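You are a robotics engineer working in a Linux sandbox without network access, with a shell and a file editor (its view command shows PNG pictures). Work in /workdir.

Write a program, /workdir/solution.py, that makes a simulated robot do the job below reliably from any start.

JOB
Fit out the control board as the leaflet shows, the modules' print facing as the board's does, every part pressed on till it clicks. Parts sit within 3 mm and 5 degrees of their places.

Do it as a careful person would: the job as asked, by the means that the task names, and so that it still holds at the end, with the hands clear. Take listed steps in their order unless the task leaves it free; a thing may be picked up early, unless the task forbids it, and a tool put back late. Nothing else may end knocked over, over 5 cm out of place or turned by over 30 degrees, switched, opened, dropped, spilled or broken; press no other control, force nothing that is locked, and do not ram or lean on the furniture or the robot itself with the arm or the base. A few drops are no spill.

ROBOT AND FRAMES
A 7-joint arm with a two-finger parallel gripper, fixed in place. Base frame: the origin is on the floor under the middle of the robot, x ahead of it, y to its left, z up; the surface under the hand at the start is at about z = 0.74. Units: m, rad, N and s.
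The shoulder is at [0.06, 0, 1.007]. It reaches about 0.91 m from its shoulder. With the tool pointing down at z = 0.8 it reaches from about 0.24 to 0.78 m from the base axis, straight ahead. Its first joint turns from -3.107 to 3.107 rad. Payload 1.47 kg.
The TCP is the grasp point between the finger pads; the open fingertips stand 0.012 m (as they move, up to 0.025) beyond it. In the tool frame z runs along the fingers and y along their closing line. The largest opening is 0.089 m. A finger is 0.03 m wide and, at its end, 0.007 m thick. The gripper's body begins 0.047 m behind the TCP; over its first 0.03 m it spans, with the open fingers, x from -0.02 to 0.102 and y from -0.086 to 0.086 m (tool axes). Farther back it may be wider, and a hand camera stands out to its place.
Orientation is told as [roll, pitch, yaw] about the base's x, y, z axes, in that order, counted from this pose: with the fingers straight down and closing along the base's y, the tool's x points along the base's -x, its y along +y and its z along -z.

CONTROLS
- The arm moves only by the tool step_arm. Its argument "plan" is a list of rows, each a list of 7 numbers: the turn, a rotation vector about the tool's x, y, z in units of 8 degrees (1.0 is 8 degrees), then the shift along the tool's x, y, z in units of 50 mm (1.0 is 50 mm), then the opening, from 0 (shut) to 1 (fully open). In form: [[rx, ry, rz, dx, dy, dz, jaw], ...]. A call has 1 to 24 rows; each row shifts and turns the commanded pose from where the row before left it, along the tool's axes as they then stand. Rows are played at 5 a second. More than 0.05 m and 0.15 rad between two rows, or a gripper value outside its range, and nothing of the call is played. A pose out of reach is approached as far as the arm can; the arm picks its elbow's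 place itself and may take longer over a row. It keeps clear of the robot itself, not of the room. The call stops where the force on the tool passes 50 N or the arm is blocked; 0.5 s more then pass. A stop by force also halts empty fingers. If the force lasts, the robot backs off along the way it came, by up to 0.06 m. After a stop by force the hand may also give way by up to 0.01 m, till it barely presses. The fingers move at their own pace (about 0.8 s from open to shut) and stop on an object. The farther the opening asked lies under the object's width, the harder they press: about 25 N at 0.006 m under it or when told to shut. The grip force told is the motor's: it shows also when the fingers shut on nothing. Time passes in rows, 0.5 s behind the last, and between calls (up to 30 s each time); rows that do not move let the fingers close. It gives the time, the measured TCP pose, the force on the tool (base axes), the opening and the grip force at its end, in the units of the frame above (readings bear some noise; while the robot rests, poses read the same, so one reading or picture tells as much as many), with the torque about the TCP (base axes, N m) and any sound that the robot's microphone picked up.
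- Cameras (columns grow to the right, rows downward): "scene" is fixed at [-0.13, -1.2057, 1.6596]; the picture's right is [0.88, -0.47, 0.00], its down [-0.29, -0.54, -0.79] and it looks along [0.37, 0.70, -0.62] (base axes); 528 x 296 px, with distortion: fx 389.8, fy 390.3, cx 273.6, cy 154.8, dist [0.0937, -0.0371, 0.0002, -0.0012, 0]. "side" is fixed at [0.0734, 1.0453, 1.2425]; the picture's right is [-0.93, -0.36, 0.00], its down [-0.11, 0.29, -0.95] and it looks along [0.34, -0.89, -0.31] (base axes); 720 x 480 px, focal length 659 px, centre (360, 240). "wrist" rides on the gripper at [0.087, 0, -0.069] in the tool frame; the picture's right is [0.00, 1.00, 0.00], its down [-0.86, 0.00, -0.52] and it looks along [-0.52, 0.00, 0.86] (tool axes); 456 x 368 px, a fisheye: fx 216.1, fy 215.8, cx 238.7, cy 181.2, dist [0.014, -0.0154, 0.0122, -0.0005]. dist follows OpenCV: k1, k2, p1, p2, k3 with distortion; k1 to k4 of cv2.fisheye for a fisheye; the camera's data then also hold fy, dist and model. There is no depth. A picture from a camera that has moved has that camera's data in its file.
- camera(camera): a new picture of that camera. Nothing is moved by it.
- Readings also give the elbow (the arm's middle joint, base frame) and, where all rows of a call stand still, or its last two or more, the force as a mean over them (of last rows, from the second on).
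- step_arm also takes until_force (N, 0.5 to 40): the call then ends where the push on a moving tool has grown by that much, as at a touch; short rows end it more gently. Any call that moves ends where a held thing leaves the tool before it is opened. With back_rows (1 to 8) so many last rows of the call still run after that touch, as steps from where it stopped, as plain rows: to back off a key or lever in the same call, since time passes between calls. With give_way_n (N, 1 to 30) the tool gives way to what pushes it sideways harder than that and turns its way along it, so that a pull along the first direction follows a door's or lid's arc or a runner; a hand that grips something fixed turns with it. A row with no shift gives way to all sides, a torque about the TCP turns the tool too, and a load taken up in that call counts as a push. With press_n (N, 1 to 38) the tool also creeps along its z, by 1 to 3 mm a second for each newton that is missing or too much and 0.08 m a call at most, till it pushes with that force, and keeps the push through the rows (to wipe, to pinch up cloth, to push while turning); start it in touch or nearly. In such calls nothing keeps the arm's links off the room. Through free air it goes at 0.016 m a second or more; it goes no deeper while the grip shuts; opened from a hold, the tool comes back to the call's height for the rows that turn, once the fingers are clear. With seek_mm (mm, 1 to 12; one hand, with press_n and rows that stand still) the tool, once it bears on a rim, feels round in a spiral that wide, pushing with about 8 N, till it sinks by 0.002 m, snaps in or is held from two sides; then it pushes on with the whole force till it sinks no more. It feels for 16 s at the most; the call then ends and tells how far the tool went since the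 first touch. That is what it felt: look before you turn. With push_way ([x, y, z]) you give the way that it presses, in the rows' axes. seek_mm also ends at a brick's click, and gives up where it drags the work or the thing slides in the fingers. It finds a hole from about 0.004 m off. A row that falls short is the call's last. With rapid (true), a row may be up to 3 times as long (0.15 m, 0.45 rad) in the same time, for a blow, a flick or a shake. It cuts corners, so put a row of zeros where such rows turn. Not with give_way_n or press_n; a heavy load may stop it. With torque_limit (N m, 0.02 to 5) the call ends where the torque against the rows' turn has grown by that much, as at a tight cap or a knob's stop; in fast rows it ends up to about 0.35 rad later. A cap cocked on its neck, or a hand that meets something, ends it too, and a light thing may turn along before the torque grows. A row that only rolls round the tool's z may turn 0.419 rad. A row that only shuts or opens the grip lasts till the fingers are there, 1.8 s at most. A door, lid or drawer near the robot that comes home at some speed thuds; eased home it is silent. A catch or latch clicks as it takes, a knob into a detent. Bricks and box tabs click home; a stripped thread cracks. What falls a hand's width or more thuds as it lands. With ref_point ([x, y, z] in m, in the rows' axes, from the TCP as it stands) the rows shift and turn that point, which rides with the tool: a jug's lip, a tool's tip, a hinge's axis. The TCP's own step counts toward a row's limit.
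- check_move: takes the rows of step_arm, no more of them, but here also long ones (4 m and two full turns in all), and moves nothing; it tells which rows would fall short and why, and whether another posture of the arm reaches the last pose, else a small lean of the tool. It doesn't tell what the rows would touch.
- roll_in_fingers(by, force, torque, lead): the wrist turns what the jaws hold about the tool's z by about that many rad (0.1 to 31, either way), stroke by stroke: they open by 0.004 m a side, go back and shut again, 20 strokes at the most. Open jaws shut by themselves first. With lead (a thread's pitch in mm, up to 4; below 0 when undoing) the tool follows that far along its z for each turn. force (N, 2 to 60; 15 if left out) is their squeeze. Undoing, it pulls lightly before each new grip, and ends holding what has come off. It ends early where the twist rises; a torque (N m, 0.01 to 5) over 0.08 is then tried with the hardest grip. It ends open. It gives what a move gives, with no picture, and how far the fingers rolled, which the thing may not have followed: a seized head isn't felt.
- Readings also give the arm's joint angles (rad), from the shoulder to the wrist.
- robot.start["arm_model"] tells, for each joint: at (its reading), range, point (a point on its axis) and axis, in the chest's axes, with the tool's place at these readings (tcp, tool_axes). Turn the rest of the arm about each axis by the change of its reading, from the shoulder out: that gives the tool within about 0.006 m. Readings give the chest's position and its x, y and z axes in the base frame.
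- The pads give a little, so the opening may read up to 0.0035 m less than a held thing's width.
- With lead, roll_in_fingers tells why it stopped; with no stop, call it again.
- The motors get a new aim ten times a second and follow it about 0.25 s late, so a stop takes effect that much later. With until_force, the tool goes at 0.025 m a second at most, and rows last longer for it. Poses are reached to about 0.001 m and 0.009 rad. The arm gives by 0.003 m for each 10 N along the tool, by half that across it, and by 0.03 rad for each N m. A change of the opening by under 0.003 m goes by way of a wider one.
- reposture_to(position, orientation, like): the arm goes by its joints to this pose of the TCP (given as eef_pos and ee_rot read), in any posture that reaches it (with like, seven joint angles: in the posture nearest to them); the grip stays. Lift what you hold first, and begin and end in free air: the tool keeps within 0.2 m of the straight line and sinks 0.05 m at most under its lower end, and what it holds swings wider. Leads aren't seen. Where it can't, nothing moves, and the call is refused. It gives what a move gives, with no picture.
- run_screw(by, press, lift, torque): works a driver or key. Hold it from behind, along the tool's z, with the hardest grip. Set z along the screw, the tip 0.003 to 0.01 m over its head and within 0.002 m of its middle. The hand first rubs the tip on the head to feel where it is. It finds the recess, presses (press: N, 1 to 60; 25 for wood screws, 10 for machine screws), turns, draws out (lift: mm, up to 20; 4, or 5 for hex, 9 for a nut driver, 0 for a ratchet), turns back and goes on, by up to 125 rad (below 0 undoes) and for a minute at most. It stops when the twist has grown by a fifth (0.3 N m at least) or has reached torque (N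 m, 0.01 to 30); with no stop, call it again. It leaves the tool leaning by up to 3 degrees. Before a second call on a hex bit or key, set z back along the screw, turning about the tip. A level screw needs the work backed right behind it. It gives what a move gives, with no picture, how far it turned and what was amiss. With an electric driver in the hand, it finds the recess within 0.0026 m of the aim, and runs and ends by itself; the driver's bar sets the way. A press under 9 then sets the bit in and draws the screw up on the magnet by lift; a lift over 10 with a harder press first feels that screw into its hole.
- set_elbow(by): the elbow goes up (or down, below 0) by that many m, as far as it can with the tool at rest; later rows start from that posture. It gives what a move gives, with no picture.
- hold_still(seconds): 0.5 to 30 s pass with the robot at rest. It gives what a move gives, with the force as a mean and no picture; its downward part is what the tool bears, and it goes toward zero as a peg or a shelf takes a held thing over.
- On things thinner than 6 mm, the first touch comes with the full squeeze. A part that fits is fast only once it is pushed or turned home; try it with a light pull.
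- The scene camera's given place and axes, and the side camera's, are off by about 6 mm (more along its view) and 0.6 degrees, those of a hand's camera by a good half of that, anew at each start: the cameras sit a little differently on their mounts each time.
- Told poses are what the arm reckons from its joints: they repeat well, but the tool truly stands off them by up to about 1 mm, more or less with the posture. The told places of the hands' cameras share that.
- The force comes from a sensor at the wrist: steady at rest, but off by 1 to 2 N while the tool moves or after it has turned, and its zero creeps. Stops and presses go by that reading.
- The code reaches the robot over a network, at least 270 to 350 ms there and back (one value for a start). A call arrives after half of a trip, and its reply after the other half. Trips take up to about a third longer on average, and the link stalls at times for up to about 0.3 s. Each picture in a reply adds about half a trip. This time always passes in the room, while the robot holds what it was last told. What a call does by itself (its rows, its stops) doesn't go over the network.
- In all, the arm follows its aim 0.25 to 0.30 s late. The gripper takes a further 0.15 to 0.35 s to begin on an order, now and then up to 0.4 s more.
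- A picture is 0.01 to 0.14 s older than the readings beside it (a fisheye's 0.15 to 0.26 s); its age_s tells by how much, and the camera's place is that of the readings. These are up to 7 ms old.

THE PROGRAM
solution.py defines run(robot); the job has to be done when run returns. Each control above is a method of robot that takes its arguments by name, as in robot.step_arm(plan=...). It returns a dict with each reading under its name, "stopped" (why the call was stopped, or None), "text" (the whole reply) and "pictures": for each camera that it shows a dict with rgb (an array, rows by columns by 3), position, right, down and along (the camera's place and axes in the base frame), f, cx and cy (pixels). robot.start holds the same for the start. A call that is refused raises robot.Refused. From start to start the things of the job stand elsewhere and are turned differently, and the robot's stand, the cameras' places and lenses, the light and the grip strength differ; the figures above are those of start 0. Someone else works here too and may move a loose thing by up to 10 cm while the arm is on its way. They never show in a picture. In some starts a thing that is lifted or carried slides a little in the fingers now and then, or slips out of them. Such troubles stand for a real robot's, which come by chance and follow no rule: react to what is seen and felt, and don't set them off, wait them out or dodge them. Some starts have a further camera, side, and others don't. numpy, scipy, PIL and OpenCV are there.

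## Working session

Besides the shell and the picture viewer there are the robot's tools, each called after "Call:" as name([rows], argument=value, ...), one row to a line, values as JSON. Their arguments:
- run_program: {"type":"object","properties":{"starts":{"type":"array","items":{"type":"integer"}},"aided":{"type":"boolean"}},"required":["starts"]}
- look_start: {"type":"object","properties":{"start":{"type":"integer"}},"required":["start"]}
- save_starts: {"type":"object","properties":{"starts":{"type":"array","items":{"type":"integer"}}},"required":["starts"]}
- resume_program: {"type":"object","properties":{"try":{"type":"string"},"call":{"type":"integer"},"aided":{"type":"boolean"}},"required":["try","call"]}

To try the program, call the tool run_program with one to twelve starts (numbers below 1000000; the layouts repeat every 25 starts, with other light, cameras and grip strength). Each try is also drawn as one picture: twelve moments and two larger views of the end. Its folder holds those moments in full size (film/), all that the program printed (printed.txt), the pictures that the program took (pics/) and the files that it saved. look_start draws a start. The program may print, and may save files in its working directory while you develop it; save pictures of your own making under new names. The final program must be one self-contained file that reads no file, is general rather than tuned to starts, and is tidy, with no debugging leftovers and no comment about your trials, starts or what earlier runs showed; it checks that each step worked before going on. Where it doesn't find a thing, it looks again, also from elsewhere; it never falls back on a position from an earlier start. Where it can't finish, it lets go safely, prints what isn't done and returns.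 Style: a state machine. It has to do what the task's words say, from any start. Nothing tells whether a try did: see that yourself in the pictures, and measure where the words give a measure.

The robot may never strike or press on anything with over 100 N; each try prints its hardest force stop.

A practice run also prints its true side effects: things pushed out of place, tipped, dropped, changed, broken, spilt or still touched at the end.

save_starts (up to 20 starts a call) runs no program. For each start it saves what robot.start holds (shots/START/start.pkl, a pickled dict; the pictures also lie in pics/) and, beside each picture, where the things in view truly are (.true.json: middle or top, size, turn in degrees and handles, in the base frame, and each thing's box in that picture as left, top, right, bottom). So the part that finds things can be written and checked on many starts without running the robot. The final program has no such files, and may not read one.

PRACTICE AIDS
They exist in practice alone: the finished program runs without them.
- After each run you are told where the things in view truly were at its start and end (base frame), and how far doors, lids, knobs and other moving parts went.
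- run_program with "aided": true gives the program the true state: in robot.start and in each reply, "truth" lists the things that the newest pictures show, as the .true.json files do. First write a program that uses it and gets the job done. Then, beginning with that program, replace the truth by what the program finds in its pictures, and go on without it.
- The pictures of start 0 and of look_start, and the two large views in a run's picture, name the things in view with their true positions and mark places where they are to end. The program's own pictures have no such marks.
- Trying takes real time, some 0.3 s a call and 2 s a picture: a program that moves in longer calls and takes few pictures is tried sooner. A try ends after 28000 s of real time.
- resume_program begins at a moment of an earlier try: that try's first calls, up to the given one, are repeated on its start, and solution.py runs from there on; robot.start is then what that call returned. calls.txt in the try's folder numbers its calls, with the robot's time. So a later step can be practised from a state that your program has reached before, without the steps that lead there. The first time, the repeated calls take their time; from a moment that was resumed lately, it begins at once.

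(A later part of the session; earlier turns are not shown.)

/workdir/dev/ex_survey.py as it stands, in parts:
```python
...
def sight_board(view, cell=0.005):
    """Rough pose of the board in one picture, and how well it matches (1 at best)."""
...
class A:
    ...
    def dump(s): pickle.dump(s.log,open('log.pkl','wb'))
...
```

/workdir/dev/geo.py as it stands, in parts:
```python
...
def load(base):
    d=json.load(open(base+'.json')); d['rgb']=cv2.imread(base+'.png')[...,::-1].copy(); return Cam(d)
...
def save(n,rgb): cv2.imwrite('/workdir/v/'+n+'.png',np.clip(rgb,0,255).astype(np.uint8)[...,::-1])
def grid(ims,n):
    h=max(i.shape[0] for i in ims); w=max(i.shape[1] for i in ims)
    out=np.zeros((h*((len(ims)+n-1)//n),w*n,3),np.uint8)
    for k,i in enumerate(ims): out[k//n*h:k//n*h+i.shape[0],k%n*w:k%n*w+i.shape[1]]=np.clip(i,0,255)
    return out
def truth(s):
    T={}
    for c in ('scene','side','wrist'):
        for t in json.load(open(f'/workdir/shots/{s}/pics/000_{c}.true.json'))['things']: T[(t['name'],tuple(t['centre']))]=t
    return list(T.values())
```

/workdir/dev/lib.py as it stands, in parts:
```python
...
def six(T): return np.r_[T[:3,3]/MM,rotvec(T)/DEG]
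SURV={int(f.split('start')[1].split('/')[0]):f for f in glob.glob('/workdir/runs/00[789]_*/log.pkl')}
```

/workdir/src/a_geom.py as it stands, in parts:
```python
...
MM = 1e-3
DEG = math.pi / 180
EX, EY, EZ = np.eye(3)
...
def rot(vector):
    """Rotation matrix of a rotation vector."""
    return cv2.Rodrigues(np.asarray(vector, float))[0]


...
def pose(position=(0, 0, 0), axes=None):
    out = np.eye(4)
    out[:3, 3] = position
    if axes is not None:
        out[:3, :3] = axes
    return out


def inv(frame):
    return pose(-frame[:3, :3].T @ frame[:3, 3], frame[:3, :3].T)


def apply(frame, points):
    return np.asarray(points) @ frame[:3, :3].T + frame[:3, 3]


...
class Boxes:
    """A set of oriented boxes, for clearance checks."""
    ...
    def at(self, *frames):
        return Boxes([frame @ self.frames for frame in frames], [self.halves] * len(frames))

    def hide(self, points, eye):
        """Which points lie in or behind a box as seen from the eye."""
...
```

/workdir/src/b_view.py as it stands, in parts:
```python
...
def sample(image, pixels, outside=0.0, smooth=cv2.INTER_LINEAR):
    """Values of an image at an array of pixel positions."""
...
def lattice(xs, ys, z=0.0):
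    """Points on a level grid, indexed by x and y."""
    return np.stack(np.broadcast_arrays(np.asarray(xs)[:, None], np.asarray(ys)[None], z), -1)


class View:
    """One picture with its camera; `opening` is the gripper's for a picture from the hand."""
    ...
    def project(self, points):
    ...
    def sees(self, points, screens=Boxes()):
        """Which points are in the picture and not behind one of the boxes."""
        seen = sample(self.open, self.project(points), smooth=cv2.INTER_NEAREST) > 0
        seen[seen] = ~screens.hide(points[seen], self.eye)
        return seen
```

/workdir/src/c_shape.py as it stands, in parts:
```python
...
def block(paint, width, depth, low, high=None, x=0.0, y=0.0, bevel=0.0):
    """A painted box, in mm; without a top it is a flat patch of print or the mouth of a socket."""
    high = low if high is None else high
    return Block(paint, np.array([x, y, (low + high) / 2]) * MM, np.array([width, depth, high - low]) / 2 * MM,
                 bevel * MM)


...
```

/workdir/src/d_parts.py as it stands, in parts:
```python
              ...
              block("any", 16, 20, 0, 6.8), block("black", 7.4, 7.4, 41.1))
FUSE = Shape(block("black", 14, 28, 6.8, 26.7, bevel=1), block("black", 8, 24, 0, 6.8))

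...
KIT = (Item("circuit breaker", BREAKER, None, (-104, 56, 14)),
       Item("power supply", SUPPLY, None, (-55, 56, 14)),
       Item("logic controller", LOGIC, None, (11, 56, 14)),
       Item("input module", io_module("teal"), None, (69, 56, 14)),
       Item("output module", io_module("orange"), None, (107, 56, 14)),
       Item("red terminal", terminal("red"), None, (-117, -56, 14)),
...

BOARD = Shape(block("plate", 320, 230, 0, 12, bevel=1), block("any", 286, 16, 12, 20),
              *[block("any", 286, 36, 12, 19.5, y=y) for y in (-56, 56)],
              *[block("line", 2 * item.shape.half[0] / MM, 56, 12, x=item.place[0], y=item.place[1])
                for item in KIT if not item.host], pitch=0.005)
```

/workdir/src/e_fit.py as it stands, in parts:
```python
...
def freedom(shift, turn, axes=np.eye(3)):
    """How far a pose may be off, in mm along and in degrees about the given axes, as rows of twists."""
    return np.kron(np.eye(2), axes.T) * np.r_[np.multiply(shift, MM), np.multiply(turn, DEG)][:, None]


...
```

View /workdir/v/a.png

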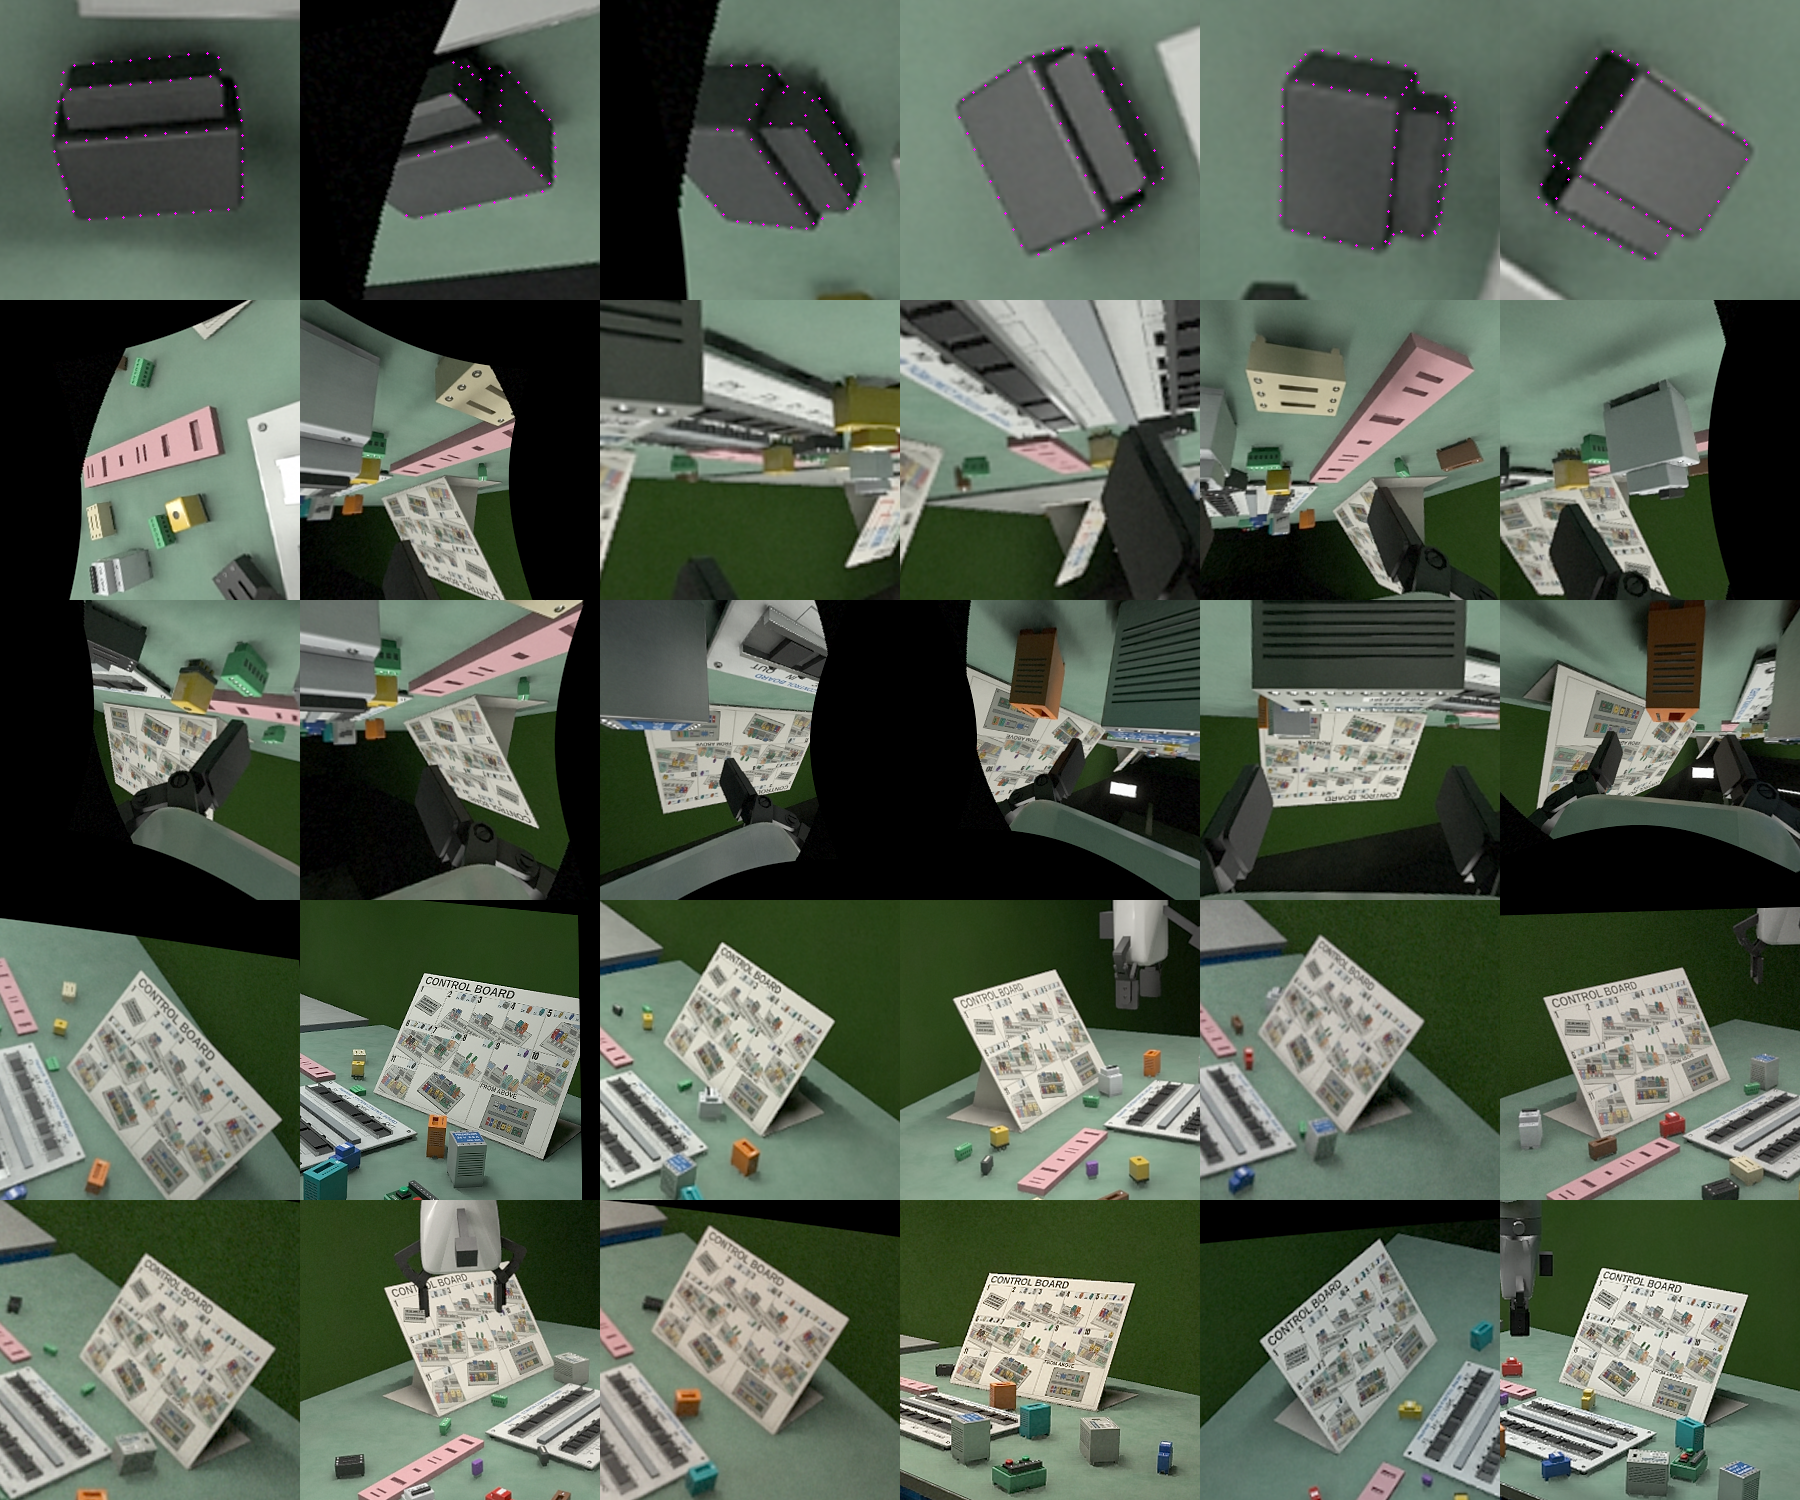

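```bash
cd /workdir && python3 - <<'E'
s=open('/workdir/src/d_parts.py').read()
s=s.replace('block("black", 14, 28, 6.8, 26.7, bevel=1)','block("black", 14, 30, 6.8, 26.7, bevel=1.2)')
s=s.replace('block("any", 286, 16, 12, 20)','block("any", 280, 18, 12, 21.8, bevel=0.6)').replace('block("any", 286, 36, 12, 19.5, y=y)','block("any", 284, 35, 12, 19.4, y=y)').replace("320, 230, 0, 12, bevel=1)","320, 230, 0, 12, bevel=1.3)")
open('/workdir/src/d_parts.py','w').write(s)
E
cat > dev/t_cal.py <<'E'
exec(open('/workdir/dev/lib.py').read())
M=freedom([2]*3,[.4]*3); out=pickle.load(open('cal.pkl','rb')) if os.path.exists('cal.pkl') else {}
for st in sorted(SURV):
    if st in out: continue
    L=pickle.load(open(SURV[st],'rb')); S=pickle.load(open(f'../shots/{st}/start.pkl','rb'))
    V=[View(e['pic'],e['width']) for e in L]
    m,B0=sight_board(View(S['pictures']['scene']))
    vs=sorted(V,key=lambda v:np.linalg.norm(v.eye-B0[:3,3]))[:3]
    m,B=max((sight_board(v) for v in vs),key=lambda r:r[0])
    B1,q=fit(BOARD,B,vs,freedom([20,20,.3],[.1,.1,5]),radii=(8,6,4,3))
    B1,q=fit(BOARD,B1,V,freedom([20,20,.1],[.05,.05,5]),mount=M,radii=(3,3,2,2,1.4,1,1))
    C=inv(V[0].told)@V[0].frame
    th=truth(st); Fs=[]
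    for it,t in zip(KIT,th):
        Fs.append(pose([*t['centre'][:2],.74],rot(EZ*t['yaw']*DEG)) if t['tilt']<5 and np.allclose(t['size'][:2],2*it.shape.half[:2],atol=.0015) else None)
    E=[]
    for i,F in enumerate(Fs):
        if F is None: continue
        scr=BOARD.boxes.at(B1)
        for j,G in enumerate(Fs):
            if G is not None and j!=i and np.linalg.norm((G-F)[:3,3])<.2: scr=scr+Boxes([G@pose(KIT[j].shape.middle)],[KIT[j].shape.half])
        vs=[v for v in V if np.linalg.norm(v.eye-F[:3,3])<.45]
        if not vs: continue
        G,qq=fit(KIT[i].shape,F,vs,freedom([3,3,.01],[.01,.01,4]),scr,radii=(1.5,1,1)); E.append([*(G-F)[:2,3]/MM,six(inv(F)@G)[5],qq]); Fs[i]=G
    print(st,round(m,2),six(B1),six(inv(B)@B1)[[0,1,5]],round(q,2),six(C),len(E),np.mean(E,0),np.std(E,0))
    out[st]=(B1,C,Fs)
pickle.dump(out,open('cal.pkl','wb'))
E
cd dev && export OMP_NUM_THREADS=1 && time python3 t_cal.py
```

```text
0 0.56 [ 450.12 -249.81  739.45    0.07   -0.02  -90.01] [-0.19 -4.88 -0.01] 0.7 [-0.29 -0.   -0.01 -0.22  0.12 -0.02] 16 [ 0.26  0.57 -0.28  0.65] [0.35 0.5  0.67 0.05]
1 0.54 [530.33 177.45 737.91  -0.1    0.05 -44.92] [-1.5   1.96  0.08] 0.75 [-0.41 -3.32 -1.07 -0.07 -0.05  0.15] 16 [-0.04  0.68  0.31  0.63] [0.67 0.78 0.67 0.04]
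2 0.54 [529.46 177.28 737.06  -0.09   0.03 -44.94] [-5.53 -2.3   0.06] 0.75 [-1.99  1.35 -0.27  0.01  0.17 -0.43] 16 [-0.47  0.58 -0.11  0.57] [0.47 0.62 0.74 0.07]
3 0.56 [ 449.69 -200.43  739.68    0.08    0.04  -89.92] [ 0.43 -0.31  0.08] 0.59 [ 2.16 -0.1   0.06 -0.04 -0.03 -0.29] 16 [-0.23 -0.29 -0.04  0.56] [0.4  0.68 0.48 0.06]
4 0.55 [530.48 246.58 739.43  -0.12  -0.08 -45.01] [-4.31 -2.09 -0.01] 0.64 [-2.69  0.15  0.32  0.11 -0.03 -0.03] 15 [ 0.31 -1.   -0.24  0.61] [0.32 0.35 0.53 0.07]
5 0.48 [ 449.93 -299.53  739.05    0.08    0.02  -90.01] [-0.47 -0.07 -0.01] 0.79 [-0.57  0.11  0.36  0.02  0.05  0.07] 16 [0.06 0.59 0.13 0.71] [0.34 0.32 0.49 0.05]
6 0.48 [529.73 247.66 734.07  -0.15   0.17 -44.98] [-5.61  5.22  0.02] 0.7 [-0.3  -2.76 -4.05  0.39 -0.14 -0.17] 15 [-0.21 -0.38 -0.3   0.43] [0.56 0.66 1.43 0.05]
8 0.53 [495.78 281.77 734.73   0.08   0.09 -45.12] [-4.23 -1.73 -0.12] 0.63 [ 0.91 -1.46 -1.14 -0.24  0.1   0.04] 16 [ 0.47 -0.36 -0.3   0.41] [0.96 0.93 1.16 0.06]
9 0.54 [499.98   0.28 745.67  -0.    -0.08 -90.01] [-5.28 -5.02 -0.01] 0.6 [-0.03  1.2   1.36 -0.05  0.03 -0.09] 16 [-0.01  0.08 -0.22  0.4 ] [0.59 0.64 1.29 0.07]
11 0.54 [530.64 247.28 741.68   0.04  -0.04 -44.81] [-4.69 -1.47  0.19] 0.72 [-0.53 -0.81  0.18  0.1   0.16 -0.57] 16 [ 0.13 -0.51  0.08  0.57] [0.72 0.71 0.9  0.05]
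13 0.56 [566.69 140.78 744.45  -0.02  -0.08 -45.02] [ 0.64 -5.32 -0.02] 0.68 [ 0.67  4.27  2.12  0.18 -0.02  0.26] 15 [ 0.41 -0.32 -0.13  0.45] [0.67 0.78 1.31 0.04]
15 0.55 [ 500.76 -100.42  740.19    0.15    0.1   -89.92] [ 0.42 -4.24  0.08] 0.61 [ 1.24 -0.44 -0.16 -0.1   0.13  0.08] 16 [ 0.66 -0.04  0.    0.56] [0.66 0.37 0.91 0.06]
16 0.55 [448.63 148.96 738.18  -0.17   0.16 -89.99] [ 1.04 -1.37  0.01] 0.76 [ 1.82  3.74  0.69  0.17  0.43 -0.32] 16 [-0.96 -0.57  0.2   0.62] [0.57 0.52 0.63 0.06]
18 0.54 [530.09 248.15 738.41  -0.     0.01 -44.97] [ 1.38 -1.25  0.03] 0.78 [ 1.07  0.59  0.36  0.14 -0.31  0.04] 15 [-0.05  0.42 -0.02  0.69] [0.45 0.61 0.73 0.05]
19 0.54 [600.1  177.01 739.66  -0.07   0.13 -45.  ] [-1.35 -5.58 -0.  ] 0.76 [-0.71  2.81  0.1   0.05  0.04  0.04] 16 [-0.88  0.07  0.11  0.7 ] [0.35 0.26 0.47 0.07]
23 0.51 [ 449.6  -300.4   737.74   -0.17   -0.1   -90.05] [-4.6  -0.4  -0.05] 0.62 [-4.84  0.04 -0.2   0.2  -0.    0.14] 15 [-0.17 -0.12  0.02  0.55] [0.49 0.46 0.56 0.06]
real	0m17.254s
user	0m17.105s
sys	0m0.155s
```

```bash
cd /workdir/dev && export OMP_NUM_THREADS=1 && rm cal.pkl && sed -i 's/M=freedom(\[2\]\*3,\[.4\]\*3)/M=freedom([3,3,7],[.4]*3)/; s/freedom(\[20,20,.3\],\[.1,.1,5\])/freedom([20,20,0],[0,0,5])/; s/freedom(\[20,20,.1\],\[.05,.05,5\])/freedom([20,20,.2],[.05,.05,5])/' t_cal.py && python3 t_cal.py; python3 - <<'E'
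import pickle
for st in (0,6,9,13):
    S=pickle.load(open(f'/workdir/shots/{st}/start.pkl','rb')); print(S['chest position'],S['chest axes'])
E
```

```text
0 0.56 [ 450.13 -249.79  739.95   -0.02    0.02  -90.  ] [-0.21 -4.87 -0.  ] 0.7 [-0.3   0.12 -0.44 -0.22  0.13 -0.02] 16 [ 0.23  0.57 -0.27  0.65] [0.31 0.51 0.67 0.06]
1 0.54 [530.33 177.46 739.83  -0.03   0.04 -44.92] [-1.5   1.97  0.08] 0.75 [-0.37 -2.77 -2.85 -0.05 -0.06  0.15] 16 [-0.21  0.63  0.24  0.7 ] [0.49 0.5  0.45 0.04]
2 0.54 [529.46 177.31 739.96  -0.06   0.04 -44.94] [-5.55 -2.29  0.06] 0.76 [-1.93  2.18 -2.95  0.05  0.15 -0.43] 16 [-0.81  0.58 -0.02  0.68] [0.29 0.43 0.45 0.05]
3 0.56 [ 449.7  -200.41  740.01   -0.02    0.03  -89.92] [ 0.41 -0.3   0.08] 0.59 [ 2.18 -0.   -0.22 -0.03 -0.03 -0.29] 16 [-0.23 -0.29 -0.04  0.56] [0.42 0.65 0.48 0.06]
4 0.55 [530.51 246.53 739.94  -0.06   0.01 -45.01] [-4.26 -2.09 -0.01] 0.65 [-2.65  0.31 -0.17  0.11 -0.04 -0.04] 15 [ 0.26 -1.03 -0.25  0.62] [0.34 0.34 0.53 0.06]
5 0.48 [ 449.93 -299.51  739.75    0.      0.04  -90.01] [-0.49 -0.07 -0.01] 0.79 [-0.6   0.27 -0.27  0.03  0.05  0.06] 16 [-0.    0.64  0.12  0.73] [0.34 0.28 0.48 0.06]
6 0.48 [529.67 247.76 739.95  -0.02   0.04 -44.98] [-5.72  5.25  0.02] 0.7 [-0.09 -0.79 -9.5   0.52 -0.19 -0.18] 15 [-0.49  0.06  0.04  0.67] [0.35 0.38 0.7  0.05]
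8 0.53 [495.77 281.86 739.97   0.01   0.02 -45.12] [-4.3  -1.67 -0.12] 0.64 [ 1.01  0.12 -5.97 -0.16  0.08  0.03] 16 [ 0.99 -1.01 -0.1   0.61] [0.57 0.55 0.84 0.07]
9 0.54 [499.94   0.24 739.95   0.01   0.02 -90.02] [-5.24 -5.06 -0.02] 0.62 [ 0.02 -0.64  6.65 -0.18  0.01 -0.09] 16 [-0.03  0.46 -0.13  0.58] [0.36 0.34 0.72 0.08]
11 0.54 [530.62 247.28 739.97  -0.02  -0.02 -44.81] [-4.71 -1.49  0.19] 0.72 [-0.55 -1.35  1.76  0.07  0.17 -0.57] 16 [ 0.18 -0.46 -0.02  0.65] [0.6  0.51 0.62 0.05]
13 0.56 [566.68 140.81 739.78  -0.03  -0.03 -45.01] [ 0.61 -5.31 -0.01] 0.7 [ 0.63  2.87  6.38  0.11 -0.01  0.25] 15 [ 0.85 -0.38 -0.06  0.65] [0.31 0.28 0.49 0.05]
15 0.55 [ 500.76 -100.35  739.97    0.      0.02  -89.92] [ 0.35 -4.24  0.08] 0.61 [ 1.25 -0.54  0.06 -0.11  0.13  0.08] 16 [ 0.66 -0.04  0.01  0.56] [0.65 0.36 0.91 0.06]
16 0.55 [448.6  148.95 739.99  -0.09   0.05 -89.99] [ 1.05 -1.4   0.01] 0.76 [ 1.88  4.37 -0.96  0.21  0.43 -0.32] 16 [-1.19 -0.72 -0.27  0.67] [0.5  0.74 0.65 0.06]
18 0.54 [530.09 248.14 739.86  -0.02   0.04 -44.97] [ 1.38 -1.25  0.03] 0.78 [ 1.1   1.01 -0.98  0.16 -0.32  0.04] 15 [-0.08  0.45  0.01  0.73] [0.33 0.46 0.5  0.06]
19 0.54 [600.09 177.02 740.03  -0.05   0.05 -45.01] [-1.36 -5.58 -0.01] 0.76 [-0.71  2.93 -0.26  0.05  0.04  0.05] 16 [-0.9   0.04  0.15  0.69] [0.34 0.29 0.6  0.08]
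23 0.51 [ 449.61 -300.4   740.04   -0.04    0.02  -90.05] [-4.6  -0.39 -0.05] 0.63 [-4.77  0.8  -2.31  0.24 -0.02  0.14] 15 [-0.35 -0.21  0.1   0.61] [0.39 0.32 0.47 0.06]
[0.0001, 0.0, 1.007] [[1.0, -0.0004, 0.0], [0.0004, 1.0, 0.0], [0.0, 0.0, 1.0]]
[0.0001, 0.0, 1.0069] [[1.0, 0.0002, 0.0], [-0.0002, 1.0, 0.0], [0.0, 0.0, 1.0]]
[0.0002, -0.0, 1.007] [[1.0, -0.0004, 0.0], [0.0004, 1.0, 0.0], [0.0, 0.0, 1.0]]
[-0.0003, 0.0, 1.0072] [[1.0, 0.0, 0.0], [0.0, 1.0, 0.0], [0.0, 0.0, 1.0]]
```

```bash
cd /workdir/dev && export OMP_NUM_THREADS=1 && cat > t_col.py <<'E'
exec(open('/workdir/dev/lib.py').read())
cal=pickle.load(open('cal.pkl','rb')); D={}
for st in sorted(SURV):
    L=pickle.load(open(SURV[st],'rb')); B,C,Fs=cal[st]
    V=[View(e['pic'],e['width'],C) for e in L]
    al=Boxes()
    for j,G in enumerate(Fs):
        if G is not None: al=al+Boxes([G@pose(KIT[j].shape.middle)],[KIT[j].shape.half+.003])
    P=apply(B,lattice(np.arange(-.14,.14,.005),[-.108,-.02,.02],.012).reshape(-1,3))
    Q=lattice(np.arange(-.5,.5,.008),np.arange(-.16,.15,.008)).reshape(-1,3); Q=Q[((abs(Q[:,0])>.175)|(abs(Q[:,1])>.13))&~((Q[:,0]<-.16)&(Q[:,1]>.02))]; Q=apply(B,Q)
    ws=[sample(v.rgb,v.project(P[v.sees(P,al)])) for v in V]; bs=[sample(v.rgb,v.project(Q[v.sees(Q,al)&(np.linalg.norm(Q-v.eye,axis=1)<.45)])) for v in V]
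    w=np.median(np.concatenate(ws),0); b=np.median(np.concatenate(bs),0)
    print(st,w.round(),b.round(),b/w,[int(np.median(x[:,1])) for x in bs if len(x)])
    D.setdefault(('bench',1),[]).append(np.concatenate(bs)/b)
    D.setdefault(('plate',1),[]).append(np.concatenate(ws)/b)
    for i,F in enumerate(Fs):
        if F is None: continue
        scr=BOARD.boxes.at(B)
        for j,G in enumerate(Fs):
            if G is not None and j!=i and np.linalg.norm((G-F)[:3,3])<.2: scr=scr+Boxes([G@pose(KIT[j].shape.middle)],[KIT[j].shape.half])
        s=KIT[i].shape
        for v in V:
            if np.linalg.norm(v.eye-F[:3,3])>.45: continue
            e=apply(inv(F),v.eye); p,n,pa=s.faces; r=e-p; sq=(r*n).sum(1)/np.linalg.norm(r,axis=1)
            k=(sq>.3)&~s.core.hide(p,e)&v.sees(apply(F,p),scr)
            c=sample(v.rgb,v.project(apply(F,p)))/b
            for a in set(pa):
                for top in (0,1): D.setdefault((str(a),top),[]).append(c[k&(pa==a)&((n[:,2]>.5)==top)])
D={k:np.concatenate(v) for k,v in D.items()}; pickle.dump(D,open('col.pkl','wb'))
ims=[]
for a in sorted({k[0] for k in D}):
    im=np.full((230,460,3),255,np.uint8); cv2.line(im,(115,0),(115,230),(200,)*3); cv2.line(im,(0,115),(460,115),(200,)*3); cv2.line(im,(345,0),(345,230),(200,)*3); cv2.rectangle(im,(0,0),(459,229),(0,0,0))
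    for key,col in ((('bench',1),(150,220,150)),((a,0),(0,0,255)),((a,1),(255,0,0))):
        c=D.get(key,[])
        if not len(c): continue
        c=c*[88,120,96]
        if key[0]==a: print(key,len(c),np.percentile(c,[10,50,90],axis=0).round().tolist())
        l=np.log(c[np.random.permutation(len(c))[:3000]]+12); u=l[:,0]-l[:,1]; v=l[:,2]-l[:,1]; m=l.mean(1)-np.log(112)
        im[np.clip(115-v*70,0,229).astype(int),np.clip(115+u*70,0,229).astype(int)]=col
        im[np.clip(115-m*60,0,229).astype(int),np.clip(345+u*140,230,459).astype(int)]=col
    cv2.putText(im,a,(5,20),0,.6,(0,0,0)); ims.append(im)
save('a',grid(ims,4))
E
python3 t_col.py
```

```text
0 [152. 151. 141.] [66. 83. 67.] [0.43 0.55 0.47] [102, 96, 99, 100, 96, 92, 77, 62, 75, 80]
1 [153. 159. 159.] [68. 92. 79.] [0.44 0.57 0.5 ] [104, 92, 96, 103, 93, 99, 92, 85, 79, 83, 97]
2 [133. 134. 127.] [59. 77. 62.] [0.45 0.57 0.49] [97, 84, 78, 87, 95, 89, 80, 60, 63, 70, 74]
3 [148. 141. 128.] [64. 77. 59.] [0.43 0.55 0.47] [99, 81, 72, 97, 84, 87, 86, 69, 59, 68, 78]
4 [166. 173. 173.] [ 77. 104.  89.] [0.47 0.6  0.52] [118, 108, 114, 117, 123, 116, 109, 92, 76, 88, 93]
5 [171. 174. 170.] [ 82. 107.  90.] [0.48 0.61 0.53] [128, 115, 115, 123, 105, 112, 105, 94, 101, 100]
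6 [213. 219. 211.] [102. 134. 111.] [0.48 0.61 0.53] [151, 126, 124, 159, 157, 148, 133, 115, 101, 118, 136]
8 [170. 170. 163.] [ 80. 102.  85.] [0.47 0.6  0.52] [112, 109, 88, 123, 113, 103, 118, 82, 81, 92, 111]
9 [167. 169. 165.] [75. 97. 82.] [0.45 0.58 0.5 ] [124, 102, 104, 121, 124, 103, 103, 93, 75, 86, 82]
11 [146. 156. 156.] [65. 90. 78.] [0.45 0.58 0.5 ] [104, 84, 93, 106, 96, 97, 96, 82, 77, 80, 93]
13 [174. 168. 161.] [ 82. 101.  83.] [0.47 0.6  0.52] [112, 106, 97, 109, 113, 111, 103, 96, 82, 96, 100]
15 [180. 181. 171.] [ 83. 106.  87.] [0.46 0.59 0.51] [124, 106, 101, 136, 116, 109, 106, 94, 81, 97, 108]
16 [147. 154. 158.] [65. 87. 78.] [0.44 0.57 0.49] [87, 99, 109, 101, 106, 93, 86, 73, 78, 85, 78]
18 [172. 176. 171.] [ 76. 101.  85.] [0.44 0.57 0.49] [124, 120, 102, 122, 135, 101, 96, 92, 78, 94, 91]
19 [160. 167. 159.] [73. 97. 80.] [0.45 0.58 0.5 ] [120, 107, 104, 115, 118, 108, 96, 82, 75, 90, 85]
23 [219. 215. 196.] [102. 127.  99.] [0.46 0.59 0.5 ] [154, 155, 141, 143, 145, 139, 111, 114, 102, 118, 105]
('amber', 0) 949 [[55.0, 59.0, 20.0], [87.0, 84.0, 33.0], [121.0, 111.0, 49.0]]
('amber', 1) 725 [[194.0, 173.0, 52.0], [226.0, 200.0, 67.0], [250.0, 227.0, 104.0]]
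('any', 0) 9 [[19.0, 27.0, 16.0], [26.0, 35.0, 21.0], [36.0, 46.0, 30.0]]
('any', 1) 2317 [[7.0, 18.0, 4.0], [67.0, 61.0, 39.0], [143.0, 110.0, 96.0]]
('bench', 1) 123143 [[68.0, 93.0, 74.0], [88.0, 120.0, 96.0], [108.0, 148.0, 118.0]]
('bench', 1) 123143 [[68.0, 93.0, 74.0], [88.0, 120.0, 96.0], [108.0, 148.0, 118.0]]
('black', 0) 2631 [[10.0, 19.0, 13.0], [21.0, 32.0, 23.0], [47.0, 63.0, 48.0]]
('black', 1) 2699 [[41.0, 46.0, 41.0], [61.0, 68.0, 62.0], [92.0, 99.0, 91.0]]
('blue', 0) 1801 [[6.0, 20.0, 29.0], [18.0, 37.0, 60.0], [28.0, 52.0, 91.0]]
('blue', 1) 1185 [[42.0, 70.0, 120.0], [64.0, 96.0, 160.0], [177.0, 197.0, 215.0]]
('brown', 0) 1152 [[27.0, 28.0, 16.0], [40.0, 37.0, 24.0], [57.0, 53.0, 38.0]]
('brown', 1) 968 [[101.0, 80.0, 58.0], [116.0, 94.0, 73.0], [146.0, 129.0, 108.0]]
('circuit', 1) 1826 [[24.0, 55.0, 35.0], [53.0, 83.0, 60.0], [89.0, 119.0, 95.0]]
('cream', 0) 1423 [[47.0, 57.0, 38.0], [74.0, 83.0, 57.0], [104.0, 110.0, 78.0]]
('cream', 1) 1548 [[201.0, 203.0, 157.0], [230.0, 231.0, 183.0], [260.0, 261.0, 207.0]]
('green', 0) 3857 [[15.0, 42.0, 24.0], [28.0, 65.0, 41.0], [45.0, 96.0, 61.0]]
('green', 1) 4095 [[32.0, 64.0, 42.0], [76.0, 122.0, 91.0], [106.0, 196.0, 129.0]]
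('grey', 0) 5294 [[19.0, 31.0, 23.0], [51.0, 61.0, 51.0], [80.0, 91.0, 78.0]]
('grey', 1) 3288 [[121.0, 131.0, 116.0], [155.0, 166.0, 149.0], [180.0, 193.0, 176.0]]
('label', 1) 1658 [[42.0, 73.0, 103.0], [61.0, 94.0, 133.0], [103.0, 135.0, 168.0]]
('metal', 0) 4753 [[32.0, 47.0, 36.0], [58.0, 74.0, 61.0], [89.0, 105.0, 91.0]]
('metal', 1) 759 [[106.0, 114.0, 106.0], [145.0, 155.0, 144.0], [229.0, 242.0, 234.0]]
('orange', 0) 4210 [[36.0, 26.0, 8.0], [78.0, 48.0, 18.0], [118.0, 66.0, 32.0]]
('orange', 1) 1563 [[178.0, 98.0, 34.0], [207.0, 117.0, 48.0], [235.0, 140.0, 84.0]]
('plate', 1) 16732 [[149.0, 158.0, 146.0], [193.0, 205.0, 190.0], [217.0, 231.0, 215.0]]
('purple', 0) 1182 [[35.0, 32.0, 46.0], [52.0, 49.0, 69.0], [78.0, 80.0, 101.0]]
('purple', 1) 490 [[108.0, 85.0, 137.0], [126.0, 99.0, 162.0], [145.0, 116.0, 186.0]]
('red', 0) 1686 [[48.0, 17.0, 11.0], [76.0, 29.0, 21.0], [107.0, 44.0, 34.0]]
('red', 1) 1263 [[149.0, 50.0, 42.0], [198.0, 78.0, 68.0], [251.0, 215.0, 206.0]]
('slate', 1) 305 [[94.0, 112.0, 110.0], [115.0, 135.0, 134.0], [141.0, 163.0, 161.0]]
('teal', 0) 3688 [[5.0, 33.0, 26.0], [13.0, 58.0, 53.0], [24.0, 83.0, 78.0]]
('teal', 1) 1458 [[29.0, 119.0, 117.0], [44.0, 141.0, 138.0], [89.0, 165.0, 162.0]]
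('white', 0) 3444 [[56.0, 68.0, 58.0], [83.0, 98.0, 87.0], [115.0, 130.0, 120.0]]
('white', 1) 2437 [[151.0, 161.0, 152.0], [205.0, 219.0, 211.0], [247.0, 263.0, 252.0]]
('yellow', 0) 1818 [[50.0, 52.0, 10.0], [77.0, 75.0, 20.0], [109.0, 100.0, 36.0]]
('yellow', 1) 1137 [[172.0, 157.0, 51.0], [214.0, 200.0, 80.0], [249.0, 244.0, 191.0]]
```

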